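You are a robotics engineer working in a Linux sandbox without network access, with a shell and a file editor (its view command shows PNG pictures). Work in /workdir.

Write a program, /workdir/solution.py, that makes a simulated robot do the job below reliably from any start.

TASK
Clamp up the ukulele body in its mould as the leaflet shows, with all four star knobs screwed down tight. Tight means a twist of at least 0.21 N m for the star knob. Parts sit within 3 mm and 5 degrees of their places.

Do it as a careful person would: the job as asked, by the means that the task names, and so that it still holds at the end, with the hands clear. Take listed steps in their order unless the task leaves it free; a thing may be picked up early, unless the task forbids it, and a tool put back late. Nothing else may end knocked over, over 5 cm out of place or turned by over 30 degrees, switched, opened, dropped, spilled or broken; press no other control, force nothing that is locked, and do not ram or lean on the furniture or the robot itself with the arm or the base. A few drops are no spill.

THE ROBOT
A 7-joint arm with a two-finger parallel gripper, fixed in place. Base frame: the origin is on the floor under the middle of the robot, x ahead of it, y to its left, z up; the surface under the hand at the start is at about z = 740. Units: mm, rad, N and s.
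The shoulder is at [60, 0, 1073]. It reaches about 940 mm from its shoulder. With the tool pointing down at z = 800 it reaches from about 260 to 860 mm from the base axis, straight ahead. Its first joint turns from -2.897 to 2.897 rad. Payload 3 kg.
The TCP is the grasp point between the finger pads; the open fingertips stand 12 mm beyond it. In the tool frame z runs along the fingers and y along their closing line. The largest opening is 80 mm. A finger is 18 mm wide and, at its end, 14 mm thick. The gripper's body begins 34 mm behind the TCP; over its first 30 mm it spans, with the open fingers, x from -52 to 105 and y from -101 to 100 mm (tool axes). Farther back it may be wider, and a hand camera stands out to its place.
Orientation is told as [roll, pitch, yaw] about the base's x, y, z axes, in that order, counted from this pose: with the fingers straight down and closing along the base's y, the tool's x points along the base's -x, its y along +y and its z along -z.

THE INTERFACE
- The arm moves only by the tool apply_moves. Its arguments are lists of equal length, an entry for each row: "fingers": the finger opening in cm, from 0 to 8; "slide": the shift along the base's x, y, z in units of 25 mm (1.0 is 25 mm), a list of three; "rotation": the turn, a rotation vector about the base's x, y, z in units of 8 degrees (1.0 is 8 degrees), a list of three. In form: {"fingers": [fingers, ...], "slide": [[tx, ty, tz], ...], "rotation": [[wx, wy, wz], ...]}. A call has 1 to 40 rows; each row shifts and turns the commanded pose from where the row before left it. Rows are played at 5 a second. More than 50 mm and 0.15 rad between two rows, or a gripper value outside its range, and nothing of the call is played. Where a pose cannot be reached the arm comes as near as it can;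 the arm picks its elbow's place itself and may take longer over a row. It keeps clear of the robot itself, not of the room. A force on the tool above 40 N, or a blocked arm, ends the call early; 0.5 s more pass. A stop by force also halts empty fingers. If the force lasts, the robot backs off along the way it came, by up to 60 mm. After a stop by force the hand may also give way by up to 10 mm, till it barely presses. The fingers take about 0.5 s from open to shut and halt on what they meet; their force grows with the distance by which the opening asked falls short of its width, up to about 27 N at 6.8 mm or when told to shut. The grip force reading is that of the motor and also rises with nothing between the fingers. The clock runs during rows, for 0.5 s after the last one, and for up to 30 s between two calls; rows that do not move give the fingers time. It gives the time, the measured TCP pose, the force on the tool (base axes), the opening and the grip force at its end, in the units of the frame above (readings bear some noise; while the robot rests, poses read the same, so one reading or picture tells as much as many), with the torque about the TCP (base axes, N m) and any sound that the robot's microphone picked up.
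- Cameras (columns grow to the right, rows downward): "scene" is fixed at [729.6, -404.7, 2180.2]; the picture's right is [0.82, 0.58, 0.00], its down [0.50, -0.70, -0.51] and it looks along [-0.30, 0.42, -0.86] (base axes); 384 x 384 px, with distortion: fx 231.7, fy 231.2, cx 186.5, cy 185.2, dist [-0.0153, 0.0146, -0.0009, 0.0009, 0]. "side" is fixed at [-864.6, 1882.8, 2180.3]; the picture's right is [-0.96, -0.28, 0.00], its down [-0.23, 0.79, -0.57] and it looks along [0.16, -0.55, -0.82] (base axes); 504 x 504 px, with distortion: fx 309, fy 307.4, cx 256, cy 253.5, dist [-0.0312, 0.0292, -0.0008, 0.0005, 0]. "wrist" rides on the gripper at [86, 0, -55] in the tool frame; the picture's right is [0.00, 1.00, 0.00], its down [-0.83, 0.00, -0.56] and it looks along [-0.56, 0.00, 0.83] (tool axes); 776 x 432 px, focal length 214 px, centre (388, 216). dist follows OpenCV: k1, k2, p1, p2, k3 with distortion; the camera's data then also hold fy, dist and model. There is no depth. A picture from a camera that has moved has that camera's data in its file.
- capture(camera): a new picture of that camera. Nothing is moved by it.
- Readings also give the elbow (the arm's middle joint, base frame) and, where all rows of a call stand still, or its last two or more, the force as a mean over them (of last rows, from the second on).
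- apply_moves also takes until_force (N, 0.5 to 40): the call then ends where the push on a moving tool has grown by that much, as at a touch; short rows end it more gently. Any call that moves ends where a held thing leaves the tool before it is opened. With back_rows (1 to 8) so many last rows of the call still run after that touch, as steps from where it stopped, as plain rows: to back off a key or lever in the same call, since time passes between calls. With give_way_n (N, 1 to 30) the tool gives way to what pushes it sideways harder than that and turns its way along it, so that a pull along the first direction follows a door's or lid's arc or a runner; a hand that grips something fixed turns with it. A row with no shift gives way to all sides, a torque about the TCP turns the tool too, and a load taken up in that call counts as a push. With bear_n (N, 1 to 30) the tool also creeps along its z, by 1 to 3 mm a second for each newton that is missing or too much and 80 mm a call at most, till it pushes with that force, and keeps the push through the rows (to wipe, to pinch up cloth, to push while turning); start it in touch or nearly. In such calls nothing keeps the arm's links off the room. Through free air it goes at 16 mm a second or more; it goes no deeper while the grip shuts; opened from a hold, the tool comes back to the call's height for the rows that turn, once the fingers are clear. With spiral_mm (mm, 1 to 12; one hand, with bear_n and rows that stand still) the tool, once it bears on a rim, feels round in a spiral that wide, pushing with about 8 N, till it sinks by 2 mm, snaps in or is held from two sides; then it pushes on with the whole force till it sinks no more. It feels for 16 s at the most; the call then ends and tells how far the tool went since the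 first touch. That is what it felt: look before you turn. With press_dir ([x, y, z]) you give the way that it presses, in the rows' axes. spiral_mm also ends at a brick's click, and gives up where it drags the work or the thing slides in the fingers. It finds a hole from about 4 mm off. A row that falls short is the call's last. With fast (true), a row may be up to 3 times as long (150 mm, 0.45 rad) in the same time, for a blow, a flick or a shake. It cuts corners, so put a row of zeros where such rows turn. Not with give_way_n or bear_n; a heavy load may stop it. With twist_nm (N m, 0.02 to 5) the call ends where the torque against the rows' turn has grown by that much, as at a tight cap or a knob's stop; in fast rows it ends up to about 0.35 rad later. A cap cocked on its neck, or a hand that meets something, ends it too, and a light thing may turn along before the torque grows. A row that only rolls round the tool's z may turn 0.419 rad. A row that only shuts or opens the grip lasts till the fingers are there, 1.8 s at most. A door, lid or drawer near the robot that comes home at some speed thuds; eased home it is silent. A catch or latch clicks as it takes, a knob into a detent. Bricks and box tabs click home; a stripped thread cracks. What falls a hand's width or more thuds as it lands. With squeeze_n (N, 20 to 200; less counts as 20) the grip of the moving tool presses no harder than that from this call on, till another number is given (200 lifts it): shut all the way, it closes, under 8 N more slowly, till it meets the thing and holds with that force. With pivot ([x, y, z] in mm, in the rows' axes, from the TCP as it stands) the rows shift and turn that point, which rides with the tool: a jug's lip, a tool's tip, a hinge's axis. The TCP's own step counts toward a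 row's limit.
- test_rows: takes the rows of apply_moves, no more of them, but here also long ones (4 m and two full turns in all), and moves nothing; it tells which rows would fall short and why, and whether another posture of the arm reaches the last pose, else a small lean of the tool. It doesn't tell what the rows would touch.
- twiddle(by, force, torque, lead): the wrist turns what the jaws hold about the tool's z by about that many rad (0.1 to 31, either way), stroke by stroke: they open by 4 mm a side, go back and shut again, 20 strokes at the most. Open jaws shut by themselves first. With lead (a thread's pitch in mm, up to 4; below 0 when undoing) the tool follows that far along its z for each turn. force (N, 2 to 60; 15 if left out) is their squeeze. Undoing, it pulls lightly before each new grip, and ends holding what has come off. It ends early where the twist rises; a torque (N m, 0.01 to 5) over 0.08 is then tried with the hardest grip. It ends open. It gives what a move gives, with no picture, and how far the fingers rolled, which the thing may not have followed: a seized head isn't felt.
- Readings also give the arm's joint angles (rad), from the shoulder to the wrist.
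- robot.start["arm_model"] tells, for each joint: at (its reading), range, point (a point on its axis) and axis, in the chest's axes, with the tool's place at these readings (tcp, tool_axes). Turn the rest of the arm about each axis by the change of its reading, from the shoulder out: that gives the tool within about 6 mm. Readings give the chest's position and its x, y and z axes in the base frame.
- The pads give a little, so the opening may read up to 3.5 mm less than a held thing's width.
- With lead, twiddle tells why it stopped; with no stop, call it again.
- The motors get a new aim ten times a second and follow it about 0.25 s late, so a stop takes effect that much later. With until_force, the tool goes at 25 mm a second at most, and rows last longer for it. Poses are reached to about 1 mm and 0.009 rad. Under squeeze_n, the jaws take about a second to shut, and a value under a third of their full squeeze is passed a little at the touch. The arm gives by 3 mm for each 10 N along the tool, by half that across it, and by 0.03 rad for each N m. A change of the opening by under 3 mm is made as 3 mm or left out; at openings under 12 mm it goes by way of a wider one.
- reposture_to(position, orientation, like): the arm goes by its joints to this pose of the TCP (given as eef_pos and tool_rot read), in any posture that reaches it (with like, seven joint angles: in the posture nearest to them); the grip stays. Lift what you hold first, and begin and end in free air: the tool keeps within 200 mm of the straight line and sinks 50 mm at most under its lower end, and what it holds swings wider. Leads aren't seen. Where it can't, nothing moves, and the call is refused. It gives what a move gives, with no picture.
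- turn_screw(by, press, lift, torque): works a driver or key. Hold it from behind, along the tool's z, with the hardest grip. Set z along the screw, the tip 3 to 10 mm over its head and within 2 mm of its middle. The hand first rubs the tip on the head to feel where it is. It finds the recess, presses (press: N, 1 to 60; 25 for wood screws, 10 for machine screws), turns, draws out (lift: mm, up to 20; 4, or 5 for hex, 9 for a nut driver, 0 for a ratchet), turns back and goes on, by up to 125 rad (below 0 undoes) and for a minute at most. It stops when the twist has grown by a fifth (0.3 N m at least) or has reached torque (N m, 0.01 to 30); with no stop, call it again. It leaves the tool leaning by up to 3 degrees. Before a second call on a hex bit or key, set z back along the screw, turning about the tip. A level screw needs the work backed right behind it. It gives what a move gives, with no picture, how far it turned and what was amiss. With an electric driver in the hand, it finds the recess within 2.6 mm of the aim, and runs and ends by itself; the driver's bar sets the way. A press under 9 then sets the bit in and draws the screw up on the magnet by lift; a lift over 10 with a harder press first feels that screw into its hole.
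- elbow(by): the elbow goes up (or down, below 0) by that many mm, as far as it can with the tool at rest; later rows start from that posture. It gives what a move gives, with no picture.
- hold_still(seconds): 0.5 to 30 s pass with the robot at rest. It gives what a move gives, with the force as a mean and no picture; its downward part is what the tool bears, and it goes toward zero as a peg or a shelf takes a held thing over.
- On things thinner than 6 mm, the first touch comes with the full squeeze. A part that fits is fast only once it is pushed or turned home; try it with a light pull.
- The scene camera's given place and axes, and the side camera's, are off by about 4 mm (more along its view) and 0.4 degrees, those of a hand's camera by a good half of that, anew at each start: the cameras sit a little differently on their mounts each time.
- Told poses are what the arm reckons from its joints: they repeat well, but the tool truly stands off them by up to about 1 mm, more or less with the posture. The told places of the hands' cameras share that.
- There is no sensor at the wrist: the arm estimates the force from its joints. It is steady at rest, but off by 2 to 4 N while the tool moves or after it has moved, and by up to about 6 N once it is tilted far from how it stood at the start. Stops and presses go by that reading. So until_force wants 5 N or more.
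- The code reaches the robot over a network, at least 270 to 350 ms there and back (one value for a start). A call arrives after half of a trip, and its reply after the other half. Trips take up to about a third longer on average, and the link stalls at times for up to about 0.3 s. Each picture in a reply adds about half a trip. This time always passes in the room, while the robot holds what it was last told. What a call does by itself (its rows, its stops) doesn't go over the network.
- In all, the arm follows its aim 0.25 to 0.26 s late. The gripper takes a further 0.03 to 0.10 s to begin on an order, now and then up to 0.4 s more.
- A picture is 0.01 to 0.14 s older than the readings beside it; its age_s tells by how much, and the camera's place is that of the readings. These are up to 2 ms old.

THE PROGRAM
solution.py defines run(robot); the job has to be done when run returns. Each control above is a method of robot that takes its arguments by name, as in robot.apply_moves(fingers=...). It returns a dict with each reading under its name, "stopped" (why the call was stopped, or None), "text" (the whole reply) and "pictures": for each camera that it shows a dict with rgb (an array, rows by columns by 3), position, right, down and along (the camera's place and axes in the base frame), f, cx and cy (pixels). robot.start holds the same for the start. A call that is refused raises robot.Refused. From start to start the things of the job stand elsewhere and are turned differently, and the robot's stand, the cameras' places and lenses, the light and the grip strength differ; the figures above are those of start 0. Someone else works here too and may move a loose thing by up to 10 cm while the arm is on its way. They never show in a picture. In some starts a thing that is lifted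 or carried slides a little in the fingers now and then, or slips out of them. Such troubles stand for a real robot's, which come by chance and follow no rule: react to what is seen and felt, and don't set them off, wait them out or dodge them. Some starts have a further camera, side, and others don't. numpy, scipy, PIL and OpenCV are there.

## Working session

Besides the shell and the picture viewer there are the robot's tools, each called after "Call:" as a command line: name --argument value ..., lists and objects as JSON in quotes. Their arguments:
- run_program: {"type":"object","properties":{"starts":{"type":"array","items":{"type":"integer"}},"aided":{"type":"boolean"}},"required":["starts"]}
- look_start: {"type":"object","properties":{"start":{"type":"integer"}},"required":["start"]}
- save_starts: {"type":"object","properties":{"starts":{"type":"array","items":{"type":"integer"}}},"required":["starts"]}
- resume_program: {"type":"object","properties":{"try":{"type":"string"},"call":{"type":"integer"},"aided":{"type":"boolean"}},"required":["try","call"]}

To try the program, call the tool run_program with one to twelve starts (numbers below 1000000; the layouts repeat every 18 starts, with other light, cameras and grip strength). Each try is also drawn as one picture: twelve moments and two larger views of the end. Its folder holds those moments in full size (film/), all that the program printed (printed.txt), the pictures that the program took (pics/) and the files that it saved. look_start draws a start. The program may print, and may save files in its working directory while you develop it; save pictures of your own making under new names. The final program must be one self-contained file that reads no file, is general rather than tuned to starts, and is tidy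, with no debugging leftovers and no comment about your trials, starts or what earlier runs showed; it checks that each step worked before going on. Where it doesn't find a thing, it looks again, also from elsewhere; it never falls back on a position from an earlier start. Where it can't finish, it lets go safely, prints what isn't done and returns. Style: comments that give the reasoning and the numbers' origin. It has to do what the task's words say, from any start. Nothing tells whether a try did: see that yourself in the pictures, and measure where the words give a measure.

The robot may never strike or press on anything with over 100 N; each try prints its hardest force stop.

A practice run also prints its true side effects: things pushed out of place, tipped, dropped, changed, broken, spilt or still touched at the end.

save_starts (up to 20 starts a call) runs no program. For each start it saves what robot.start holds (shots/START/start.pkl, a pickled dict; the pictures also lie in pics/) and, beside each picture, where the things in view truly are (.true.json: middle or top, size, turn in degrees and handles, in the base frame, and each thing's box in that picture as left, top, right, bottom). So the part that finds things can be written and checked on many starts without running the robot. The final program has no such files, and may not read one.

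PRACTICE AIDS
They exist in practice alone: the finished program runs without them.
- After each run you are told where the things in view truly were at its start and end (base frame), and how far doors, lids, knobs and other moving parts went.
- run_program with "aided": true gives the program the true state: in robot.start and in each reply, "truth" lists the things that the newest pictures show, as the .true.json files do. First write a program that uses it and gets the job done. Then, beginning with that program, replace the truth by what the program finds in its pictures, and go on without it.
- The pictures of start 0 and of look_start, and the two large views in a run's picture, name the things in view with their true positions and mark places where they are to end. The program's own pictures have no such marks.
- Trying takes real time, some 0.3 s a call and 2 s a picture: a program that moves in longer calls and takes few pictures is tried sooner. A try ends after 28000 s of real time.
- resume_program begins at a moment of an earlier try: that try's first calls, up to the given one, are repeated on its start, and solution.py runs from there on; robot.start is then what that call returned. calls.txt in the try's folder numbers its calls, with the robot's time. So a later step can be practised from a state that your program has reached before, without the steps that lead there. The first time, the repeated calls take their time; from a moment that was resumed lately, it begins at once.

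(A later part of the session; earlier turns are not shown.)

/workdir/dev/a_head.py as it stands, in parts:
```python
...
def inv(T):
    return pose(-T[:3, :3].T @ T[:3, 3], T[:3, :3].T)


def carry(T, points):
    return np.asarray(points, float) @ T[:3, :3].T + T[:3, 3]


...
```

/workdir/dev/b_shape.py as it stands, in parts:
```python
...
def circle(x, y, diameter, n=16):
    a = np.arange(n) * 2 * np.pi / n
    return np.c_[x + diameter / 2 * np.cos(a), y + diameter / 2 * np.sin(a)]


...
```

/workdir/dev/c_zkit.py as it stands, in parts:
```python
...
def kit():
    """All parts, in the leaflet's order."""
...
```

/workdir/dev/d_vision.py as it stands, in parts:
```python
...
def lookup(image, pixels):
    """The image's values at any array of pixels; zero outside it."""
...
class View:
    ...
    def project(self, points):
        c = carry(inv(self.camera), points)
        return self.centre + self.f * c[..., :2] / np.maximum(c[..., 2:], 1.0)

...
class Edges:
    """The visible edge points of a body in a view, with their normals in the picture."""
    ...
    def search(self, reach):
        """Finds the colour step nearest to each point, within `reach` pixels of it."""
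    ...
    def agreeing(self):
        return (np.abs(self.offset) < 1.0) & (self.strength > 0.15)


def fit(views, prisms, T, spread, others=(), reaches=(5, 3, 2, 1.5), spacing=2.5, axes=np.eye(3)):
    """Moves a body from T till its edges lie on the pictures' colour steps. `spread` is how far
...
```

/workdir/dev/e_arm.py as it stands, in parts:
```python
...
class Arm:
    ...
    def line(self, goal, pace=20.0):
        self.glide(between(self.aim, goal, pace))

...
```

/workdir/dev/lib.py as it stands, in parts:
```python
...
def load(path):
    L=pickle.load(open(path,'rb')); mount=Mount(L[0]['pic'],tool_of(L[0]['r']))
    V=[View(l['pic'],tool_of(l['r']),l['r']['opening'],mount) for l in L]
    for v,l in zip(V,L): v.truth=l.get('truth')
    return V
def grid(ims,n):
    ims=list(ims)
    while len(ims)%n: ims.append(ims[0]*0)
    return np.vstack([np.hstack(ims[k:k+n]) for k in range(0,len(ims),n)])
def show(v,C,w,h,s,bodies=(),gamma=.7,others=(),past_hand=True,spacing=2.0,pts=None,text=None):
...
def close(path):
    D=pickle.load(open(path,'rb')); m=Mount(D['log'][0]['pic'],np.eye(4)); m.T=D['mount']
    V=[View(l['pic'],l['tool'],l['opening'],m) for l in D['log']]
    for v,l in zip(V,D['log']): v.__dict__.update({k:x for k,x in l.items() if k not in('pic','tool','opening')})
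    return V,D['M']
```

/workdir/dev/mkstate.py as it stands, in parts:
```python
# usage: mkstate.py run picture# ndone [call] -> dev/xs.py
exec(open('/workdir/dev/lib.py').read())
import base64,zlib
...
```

View /workdir/v/a.png

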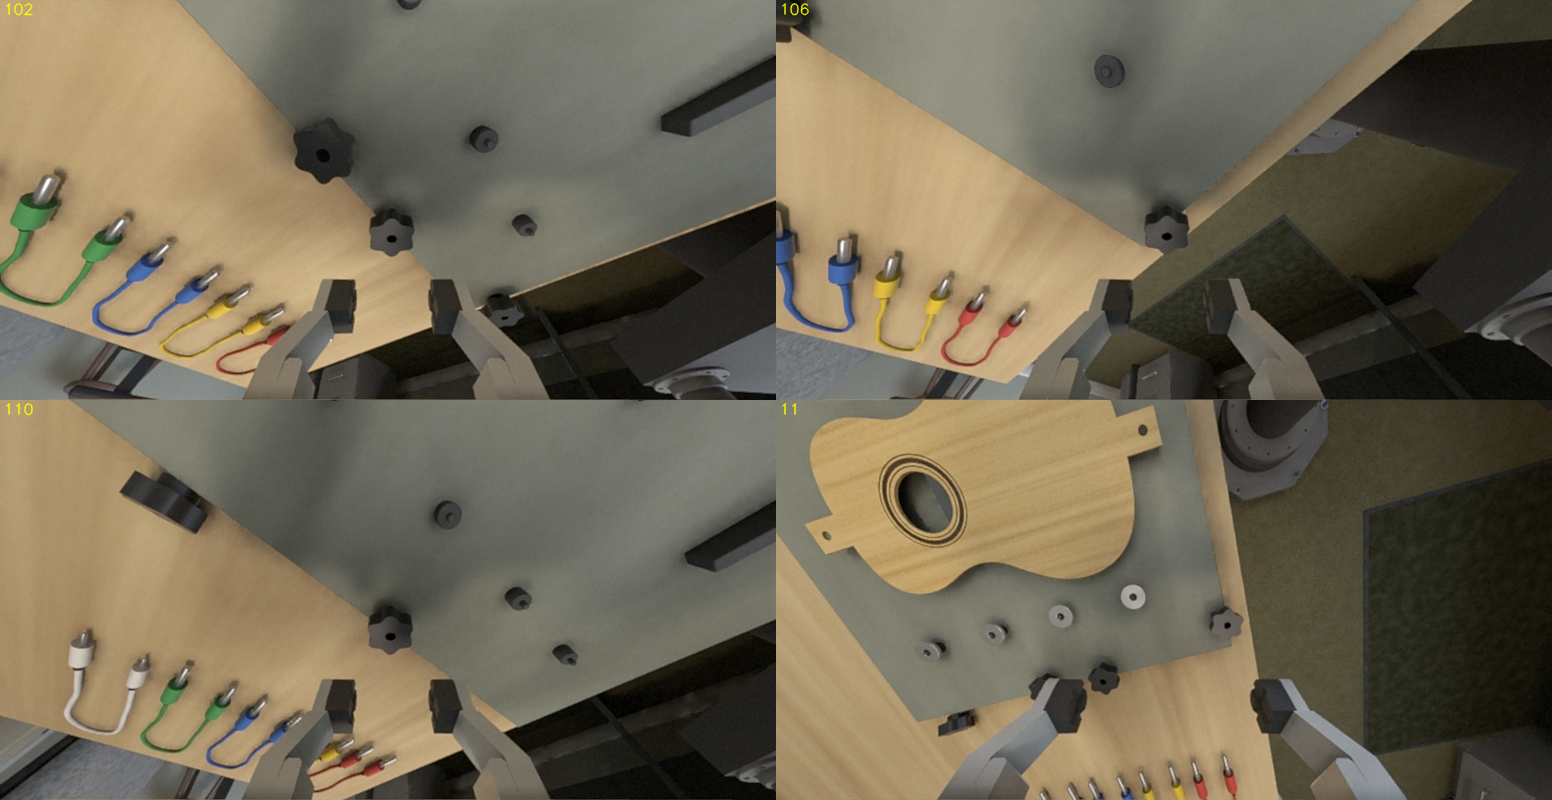

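```bash
cd /workdir; grep -n "refit washer\|refit clamp" runs/018_start15/log.txt | cut -c1-100; cat > dev/t21.py <<'EOF'
exec(open('/workdir/dev/lib.py').read())
V,M=close('/workdir/runs/018_start15/close.pkl')
# orthophoto at z=766.6 of the soundboard's rest
ims=[]
for i in map(int,sys.argv[1].split(',')):
    v=V[i-1]; s=2.0
    xs,ys=np.meshgrid(np.arange(-140,240,1/s),np.arange(410,150,-1/s))
    P=carry(M,np.dstack([xs,ys,0*xs+float(sys.argv[2])]))
    im=lookup(v.rgb[:,:,::-1].copy(),v.project(P)); im=(255*(im/255.)**.6).astype(np.uint8)
    for x in range(-100,240,50): cv2.line(im,(int((x+140)*s),0),(int((x+140)*s),10),(0,255,255)); cv2.putText(im,str(x),(int((x+140)*s),22),0,.4,(0,255,255))
    for y in range(200,410,50): cv2.line(im,(0,int((410-y)*s)),(10,int((410-y)*s)),(0,255,255)); cv2.putText(im,str(y),(12,int((410-y)*s)),0,.4,(0,255,255))
    cv2.putText(im,str(i),(700,40),0,.6,(0,255,255)); ims.append(im)
cv2.imwrite('/workdir/v/a.png',grid(ims,2))
EOF
python3 dev/t21.py 66,76,85,96 766.6
```

```text
138:[66 c281 276s]   refit clamp bar [-0.16  0.08 -0.45  0.47 -0.08 -0.09] 0.95
147:[70 c299 288s]   refit clamp bar [-0.99 -1.06 -1.69 -1.96 -3.96 -0.16] 0.94
150:[71 c302 290s]   refit clamp bar [-0.52  0.2  -0.27 -0.02  0.2  -0.07] 0.95
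159:[75 c320 303s]   refit clamp bar [ 0.3   0.74 -1.8  -1.05 -2.29 -0.23] 0.94
162:[76 c323 305s]   refit washer [-0.65  0.29 -0.24  0.21  0.28 -0.24] 0.69
173:[81 c346 333s]   refit washer [-1.06 -1.45  0.44  0.8  -0.11  0.2 ] 0.8
176:[82 c349 336s]   refit washer [-0.62  0.24 -0.12  0.43  0.41 -0.15] 0.68
195:[91 c393 384s]   refit washer [ 0.19  0.2  -0.83  0.54  1.33 -0.  ] 0.8
198:[92 c396 386s]   refit washer [-0.73  0.18 -0.3   0.28  0.28 -0.13] 0.69
207:[96 c414 406s]   refit washer [-0.1  -0.36 -0.23  1.47 -1.1  -0.04] 0.78
210:[97 c417 408s]   refit washer [-0.83  0.56 -0.11  0.43  0.36 -0.28] 0.67
219:[101 c436 421s]   refit washer [ 0.04  0.14 -0.84  0.76  1.    0.12] 0.77
```

View /workdir/v/a.png

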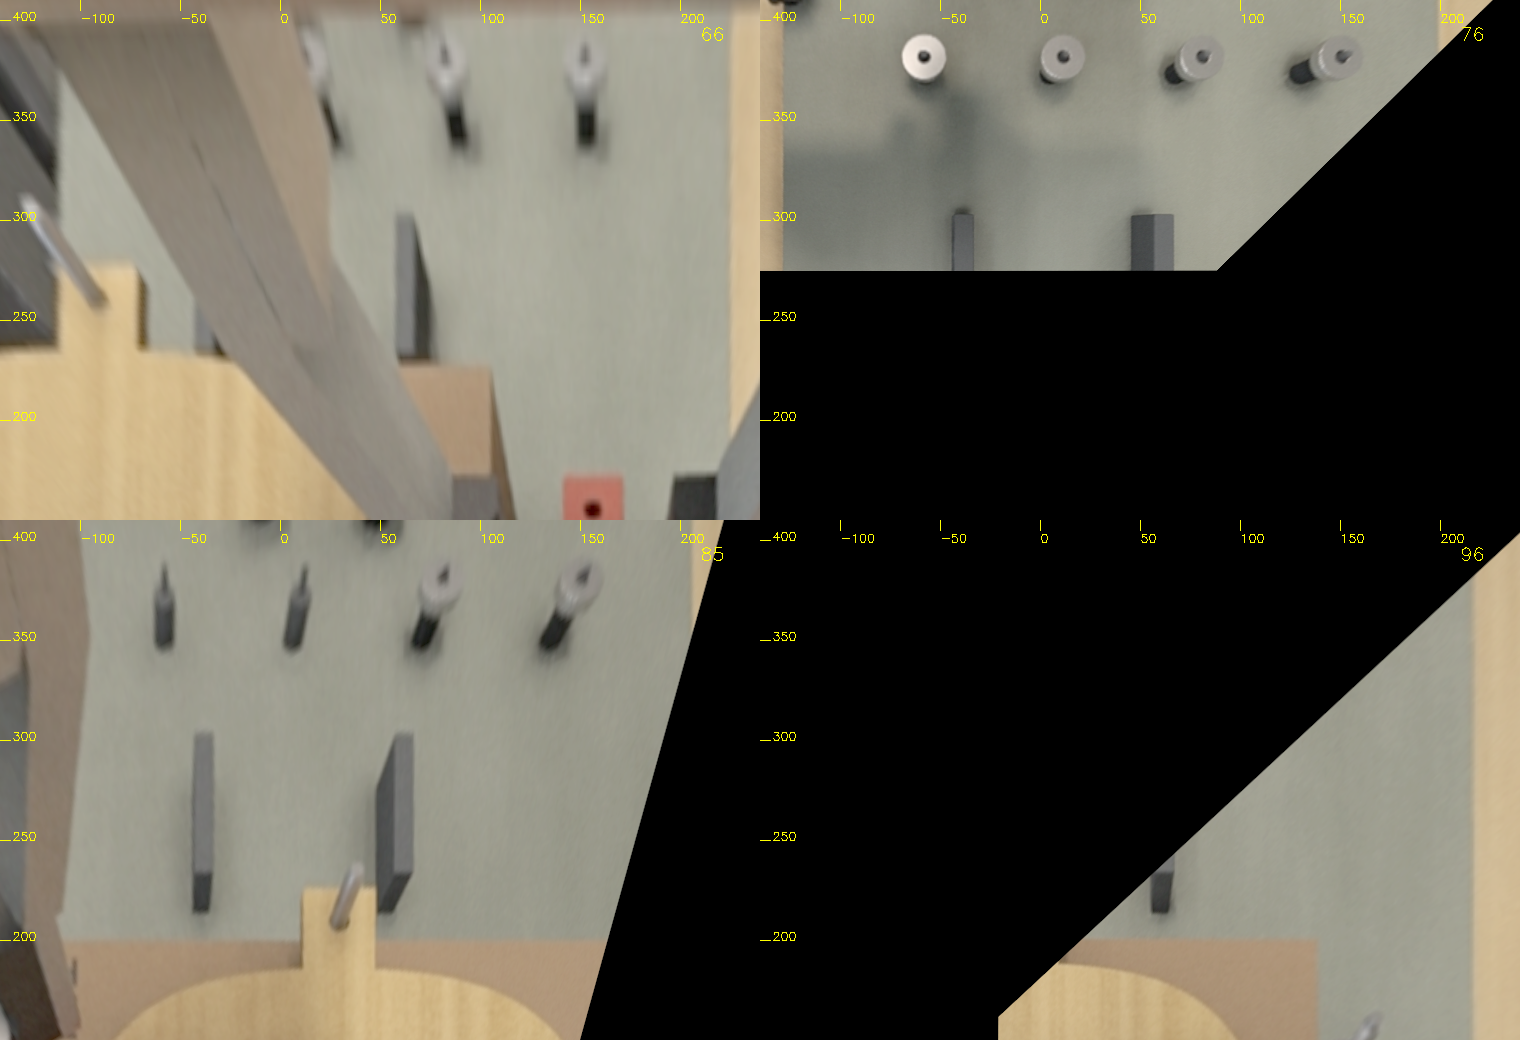

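```bash
cd /workdir; cat > dev/t22.py <<'EOF'
exec(open('/workdir/dev/lib.py').read())
V,M=close('/workdir/runs/018_start15/close.pkl'); K=kit(); ims=[]
for i,k in ((76,11),(82,12),(81,11),(102,15),(103,15),(105,15)):
    v=V[i-1]; T,H=v.parts[k]; T=T if H is None else v.tool@H
    T,s=fit([v],K[k].shape,T,(3,3,2,.02,.02,.05),spacing=1.2)
    e=Edges(v,K[k].shape,T,(),1.2).search(2); ok=e.agreeing()
    im=show(v,T[:3,3],500,400,7 if i!=103 else 4,(),gamma=.55,text=f'{i} {s:.2f}'); c=v.project(T[:3,3]); sc=7 if i!=103 else 4
    for p,o in zip(e.pixels,ok): cv2.circle(im,tuple(np.round((p-c)*sc+[250,200]).astype(int).tolist()),1,(0,255,0) if o else (0,0,255),-1)
    ims.append(im); print(i,(inv(M)@T)[:3,3])
cv2.imwrite('/workdir/v/a.png',grid(ims,3))
EOF
python3 dev/t22.py; python3 - <<'EOF'
import json,glob
for f in glob.glob('/workdir/shots/15/pics/*.true.json'):
    D=json.load(open(f)); D=D if isinstance(D,list) else D.get('things',D)
    for t in D:
        if 'knob' in t['name'] or 'washer' in t['name']: print(t)
    break
EOF
```

```text
76 [-58.25 382.78 763.81]
82 [ 11.73 382.69 763.99]
81 [101.67  55.98 833.01]
102 [ -4.84 453.6  763.45]
103 [102.44  56.22 864.71]
105 [103.21  55.99 842.63]
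{'name': 'thick washer', 'centre': [83.0, 581.0, 764.0], 'size': [22.0, 22.0, 3.0], 'yaw': -45.0, 'tilt': 0, 'foot_top_z': [763.0, 766.0], 'box': [507, 140, 522, 155]}
{'name': 'thick washer', 'centre': [133.0, 631.0, 764.0], 'size': [22.0, 22.0, 3.0], 'yaw': -45.0, 'tilt': 0, 'foot_top_z': [763.0, 766.0], 'box': [527, 171, 541, 183]}
{'name': 'thick washer', 'centre': [182.0, 680.0, 764.0], 'size': [22.0, 22.0, 3.0], 'yaw': -45.0, 'tilt': 0, 'foot_top_z': [763.0, 766.0], 'box': [544, 197, 558, 208]}
{'name': 'thick washer', 'centre': [232.0, 730.0, 764.0], 'size': [22.0, 22.0, 3.0], 'yaw': -45.0, 'tilt': 0, 'foot_top_z': [763.0, 766.0], 'box': [559, 219, 572, 229]}
{'name': 'star knob', 'centre': [-2.0, 561.0, 762.0], 'size': [30.0, 26.0, 19.0], 'yaw': -64.0, 'tilt': 0, 'foot_top_z': [753.0, 772.0], 'box': [507, 69, 536, 97]}
```

View /workdir/v/a.png

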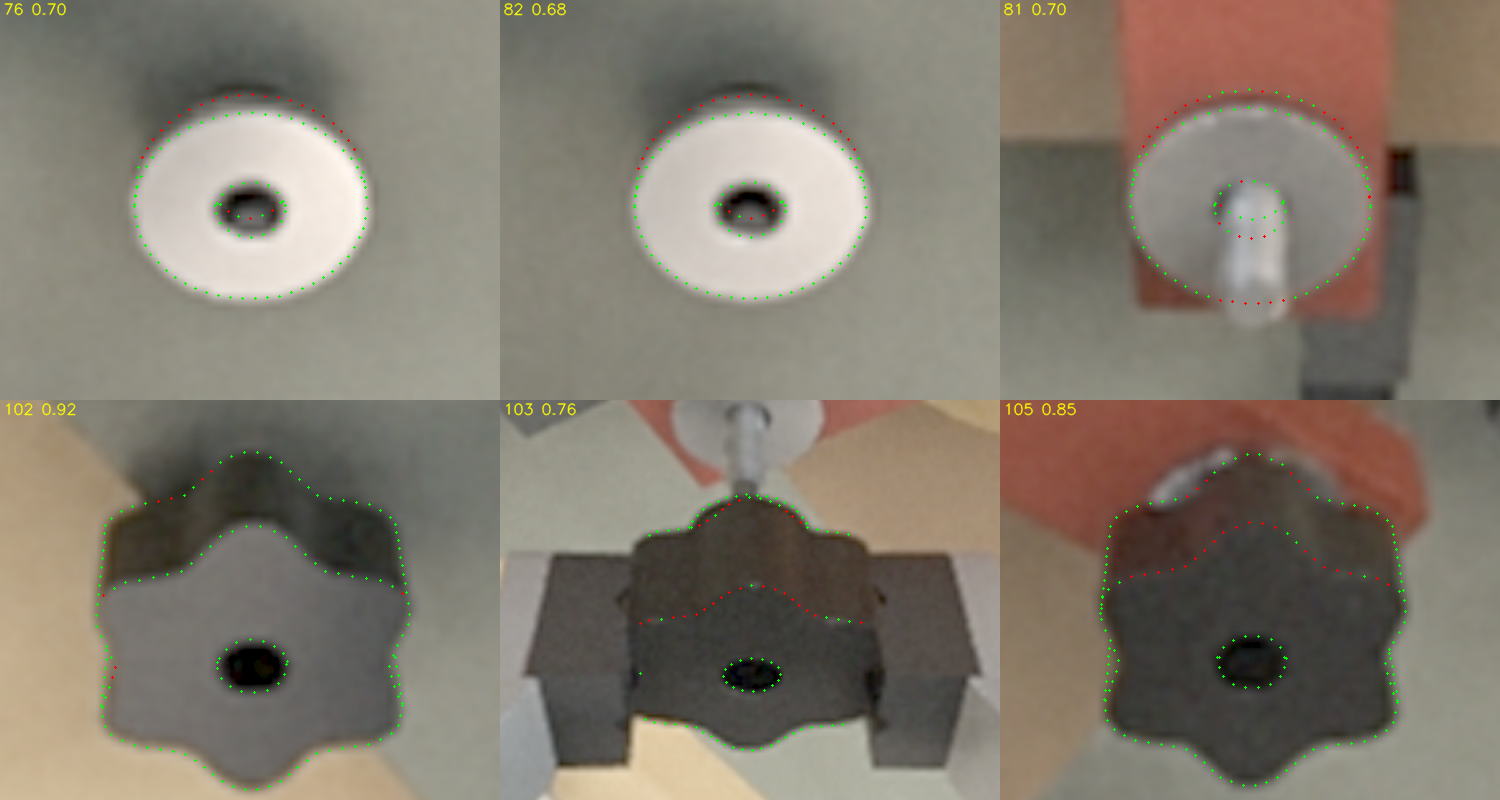

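```bash
cd /workdir; grep -h "enter\|seated\|^.*== " runs/018_start15/log.txt | sed -e 's/np.float64//g' -e 's/stopped in //' | cut -c1-150; sed -n '176,196p' runs/018_start15/log.txt | grep "held\|mould" | cut -c1-100
```

```text
[17 c56 90s]   enter 0 None [-1.1  0.9 -0.5] heights -4.26 -3.23 [-0.04 -0.05 32.15 -0.21  0.13  0.18]
[18 c60 96s]   seated None [-2.4 -0.6 -0.9] [ 1.67  0.15  1.39 -0.1   0.41  0.11] ((0.5885718238556592), (1.5829122593264628))
[19 c64 99s] == bent side [-0.22  0.3  -0.7  -0.1  -0.25 -0.02]
[22 c80 112s]   enter 0 None [ 0.   1.9 -1.3] heights -4.48 -3.69 [-0.06 -0.14 31.96 -0.07 -0.33  0.07]
[23 c83 116s]   seated None [-1.4  2.  -0.1] [-0.61 -0.38  0.36  0.15  0.3   0.03] ((0.061099520289303655), (1.1071072277072744))
[24 c87 120s] == bent side [ 0.2  -0.53 -0.22 -0.27  0.1   0.05]
[27 c101 133s]   enter 0 None [-1.   0.1  0.6] heights -4.42 -4.09 [ 0.24  0.19  9.75  0.22  0.32 -0.49]
[28 c104 137s]   seated None [-1.6  2.8 -0.5] [ 0.39 -0.39  0.69  0.12  0.45 -0.17] ((0.4951279220149445), (0.881689453548006))
[29 c108 139s] == neck block [-0.04  0.57 -0.8   0.14  0.52 -0.03]
[32 c122 151s]   enter 0 None [0.6 0.2 1.2] heights -3.37 -3.2 [ 0.37 -0.5  10.72  0.52  0.07  0.43]
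[33 c125 154s]   seated None [-1.7  0.1  0.3] [-0.34 -0.41  1.36  0.23  0.18 -0.06] ((1.2762982122171707), (1.442639135889749))
[34 c129 156s] == tail block [-0.36 -0.53  1.8   0.52  0.1  -0.75]
[37 c145 167s]   enter 0 None [-2.1  0.5 -0.1] heights -3.68 -3.22 [-0.82 -0.05 10.55 -0.13  0.25 -0.07]
[38 c148 169s]   seated None [-3.3 -0.8 -0.6] [-0.8  -0.43  0.31 -0.52 -0.22 -0.2 ] ((0.04201050459005273), (0.5868981241937945))
[39 c152 172s] == waist spreader [ 0.21 -0.13 -0.62  0.1  -0.11 -0.22]
[42 c166 181s]   enter 0 None [-1.1  1.4  0.2] heights -4.16 -3.92 [-0.04  0.12  5.46  0.14 -0.08  0.11]
[43 c169 183s]   seated None [-0.9 -0.2  1. ] [ 0.4   0.08  0.53 -0.2  -0.14  0.1 ] ((0.3164119145674249), (0.7455957142180978))
[44 c173 184s] == long brace [-0.09  0.01 -1.71 -0.03 -0.99  0.08]
[47 c187 194s]   enter 0 None [-2.3  0.7 -0.1] heights -4.75 -3.36 [ 0.45 -0.3   5.44  1.88  0.67  0.27]
[48 c190 196s]   seated None [-0.8  0.1 -2.1] [ 0.5  -0.4   0.32  0.46  0.11  0.19] ((0.19756217844246748), (0.44426581281959443))
[49 c194 197s] == short brace [ 1.07 -0.7  -1.31 -1.82 -0.74  0.27]
[52 c208 208s]   enter 0 row 4:  [-1.3  0.7  1.6] heights -2.22 -0.4 [-1.06  0.65  8.19 -0.07  0.9   0.56]
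[53 c213 216s]   enter 1.0 None [-2.3  1.4  0.8] heights -5.22 -4.31 [ 0.4  -0.53  4.73  0.62  0.42 -0.03]
[54 c216 218s]   seated None [-2.4  2.1  0. ] [ 0.56 -0.38  0.76  0.05 -0.65 -0.05] ((0.10346376846371186), (1.4163037517517978))
[55 c220 220s] == medium brace [-0.02 -0.28 -0.45 -0.04 -0.16 -0.19]
[62 c266 259s]   enter 0 None [-2.2 -0.8 -0.1] heights -9.94 2.02 [-1.34  0.71  6.64  1.83  0.9   0.89]
[63 c271 269s]   enter 1.0 None [-0.4  0.2 -0.8] heights -4.03 -3.74 [ 0.61 -0.31  6.71  0.03  0.04  0.06]
[64 c274 271s]   seated None [-0.2  2.6 -0.7] [-0.12 -0.31  0.41  0.02  0.03  0.08] ((0.32099211238221415), (0.49919724884887273))
[65 c278 274s] == soundboard [ 0.08 -0.37 -0.8  -0.14  0.02 -0.14]
[68 c292 284s]   enter 0 None [-1.9  1.6 -0.3] heights -4.89 -4.28 [ 0.38 -0.26 26.52 -0.09 -0.14  0.03]
[69 c295 286s]   seated None [-1.2  0.8 -0.8] [ 0.6   0.4  -0.26 -0.15 -0.36 -0.09] ((-1.0271519191686593), (0.5155796114896702))
[70 c299 288s] == clamp bar [-1.45 -0.05 -1.69 -4.18 -1.43 -0.16]
[73 c313 298s]   enter 0 None [-1.5  1.5 -0.5] heights -3.95 -3.94 [ 0.21  0.29 27.16 -0.    0.    0.02]
[74 c316 301s]   seated None [-1.4  1.3 -0.6] [ 0.42  0.59  0.31  0.1  -0.15 -0.15] ((-0.022721797186591175), (0.6370647560582938))
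[75 c320 303s] == clamp bar [ 0.74  0.31 -1.8  -2.36 -0.87 -0.23]
[78 c334 316s]   enter 0 row 4:  [-1.4  1.2  0.7] heights -1.44 -0.72 [ 0.5  -0.11 14.02  1.05  0.85  0.15]
[79 c339 327s]   enter 1.0 None [-0.5  2.5 -1.7] heights -4.19 -4.04 [ 0.99 -0.43 10.99 -0.28  0.12 -0.38]
[80 c342 331s]   seated None [-1.2 -0.3  0.4] [ 1.4   0.    2.63 -0.3  -0.15 -0.42] ((2.5447386264470424), (2.7184453679742546))
[81 c346 333s] == washer [-1.78 -0.28  0.44  0.48 -0.64  0.2 ]
[84 c361 345s]   enter 0 row 4:  [-3.  -0.1 -1.3] heights -0.92 -0.83 [-0.12  0.69 14.23  0.11  0.14  0.15]
[85 c366 349s]   enter 1.0 row 7:  [-1.3  1.9 -3.9] heights -0.13 0.66 [ 0.39  0.04 15.37  1.77  0.98  0.17]
[86 c371 353s]   enter 1.0 row 7:  [-2.1  2.3  0.6] heights -0.11 0.28 [ 0.33 -0.49 15.19  0.61  0.58  0.26]
[87 c376 356s]   enter 1.5 row 7:  [-1.2  1.1  0.6] heights -0.03 0.46 [ 0.26 -1.65 15.32  1.08  0.5   0.02]
[88 c381 362s]   enter 1.5 row 7:  [-1.1  2.4  0.5] heights 0.02 0.17 [-0.72 -0.27 15.2  -0.02  0.29  0.19]
[89 c386 375s]   enter 2.0 None [-1.4  1.3  0.7] heights -4.18 -3.89 [-0.11  0.06 11.06 -0.08 -0.54  0.28]
[90 c389 382s]   seated None [-2.1  1.8 -0.6] [-0.21  0.37  3.16  0.14 -0.1   0.33] ((3.1165275173267446), (3.20278132536248))
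[91 c393 384s] == washer [ 0.27  0.   -0.83  1.32  0.56 -0.01]
[94 c407 397s]   enter 0 None [1.4 3.4 0.1] heights -3.63 -2.32 [ 0.8  -0.02 12.13 -0.78 -2.66 -0.4 ]
[95 c410 403s]   seated None [ 0.   2.  -0.2] [ 1.1   0.11  3.01  0.5   0.17 -0.27] ((2.886707696985127), (3.1406755577617105))
[96 c414 406s] == washer [-0.32 -0.18 -0.23  0.27 -1.82 -0.04]
[99 c429 417s]   enter 0 None [0.2 1.9 0.7] heights -4.96 -4.64 [-0.27  0.32 10.3  -0.55  0.22  0.  ]
[100 c432 419s]   seated None [-2.   1.5  0.1] [-0.33  0.59  2.33 -0.04  0.63  0.08] ((2.171097247638386), (2.4910997412026745))
[101 c436 421s] == washer [ 0.12  0.07 -0.84  1.25  0.17  0.12]
[105 c458 588s] == star knob [ 0.25  0.02 -0.94 -0.19  0.69  4.41]
[109 c480 872s] == star knob [ 1.83 -2.64 -2.84 -6.77 -1.26 -0.52]
[113 c503 1081s] == star knob [ -0.07   0.28  -2.08   3.84  -0.79 -10.6 ]
[119 c540 1378s] == star knob [-0.88 -3.53 -3.91 -0.48 -0.61  1.93]
[83 c357 342s]   held [-1.    0.32 -0.51] [-0.23 -0.86 -0.14] 0.89 20.7
[83 c357 342s]   mould [ 0.54  0.12 -0.25  0.03 -0.07  0.01] 0.95
[84 c361 345s]   held [-0.14  0.01  0.17] [-0.08 -0.05 -0.11] 0.88 20.7
[85 c366 349s]   held [ 0.08 -0.03  0.1 ] [ 0.1  -1.86 -0.01] 0.87 20.7
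[86 c371 353s]   held [ 0.17 -0.01 -0.04] [-0.05 -0.68 -0.1 ] 0.88 20.7
[87 c376 356s]   held [ 0.44  0.01 -0.2 ] [-0.1  -1.18 -0.14] 0.89 20.7
[88 c381 362s]   held [0.   0.03 0.01] [-0.   -0.03 -0.2 ] 0.87 20.7
[89 c386 375s]   held [ 0.25  0.05 -0.15] [ 0.3   0.12 -0.03] 0.86 20.7
[90 c389 382s]   held [-0.02  0.03  0.  ] [ 0.07 -0.06 -0.07] 0.88 20.7
```

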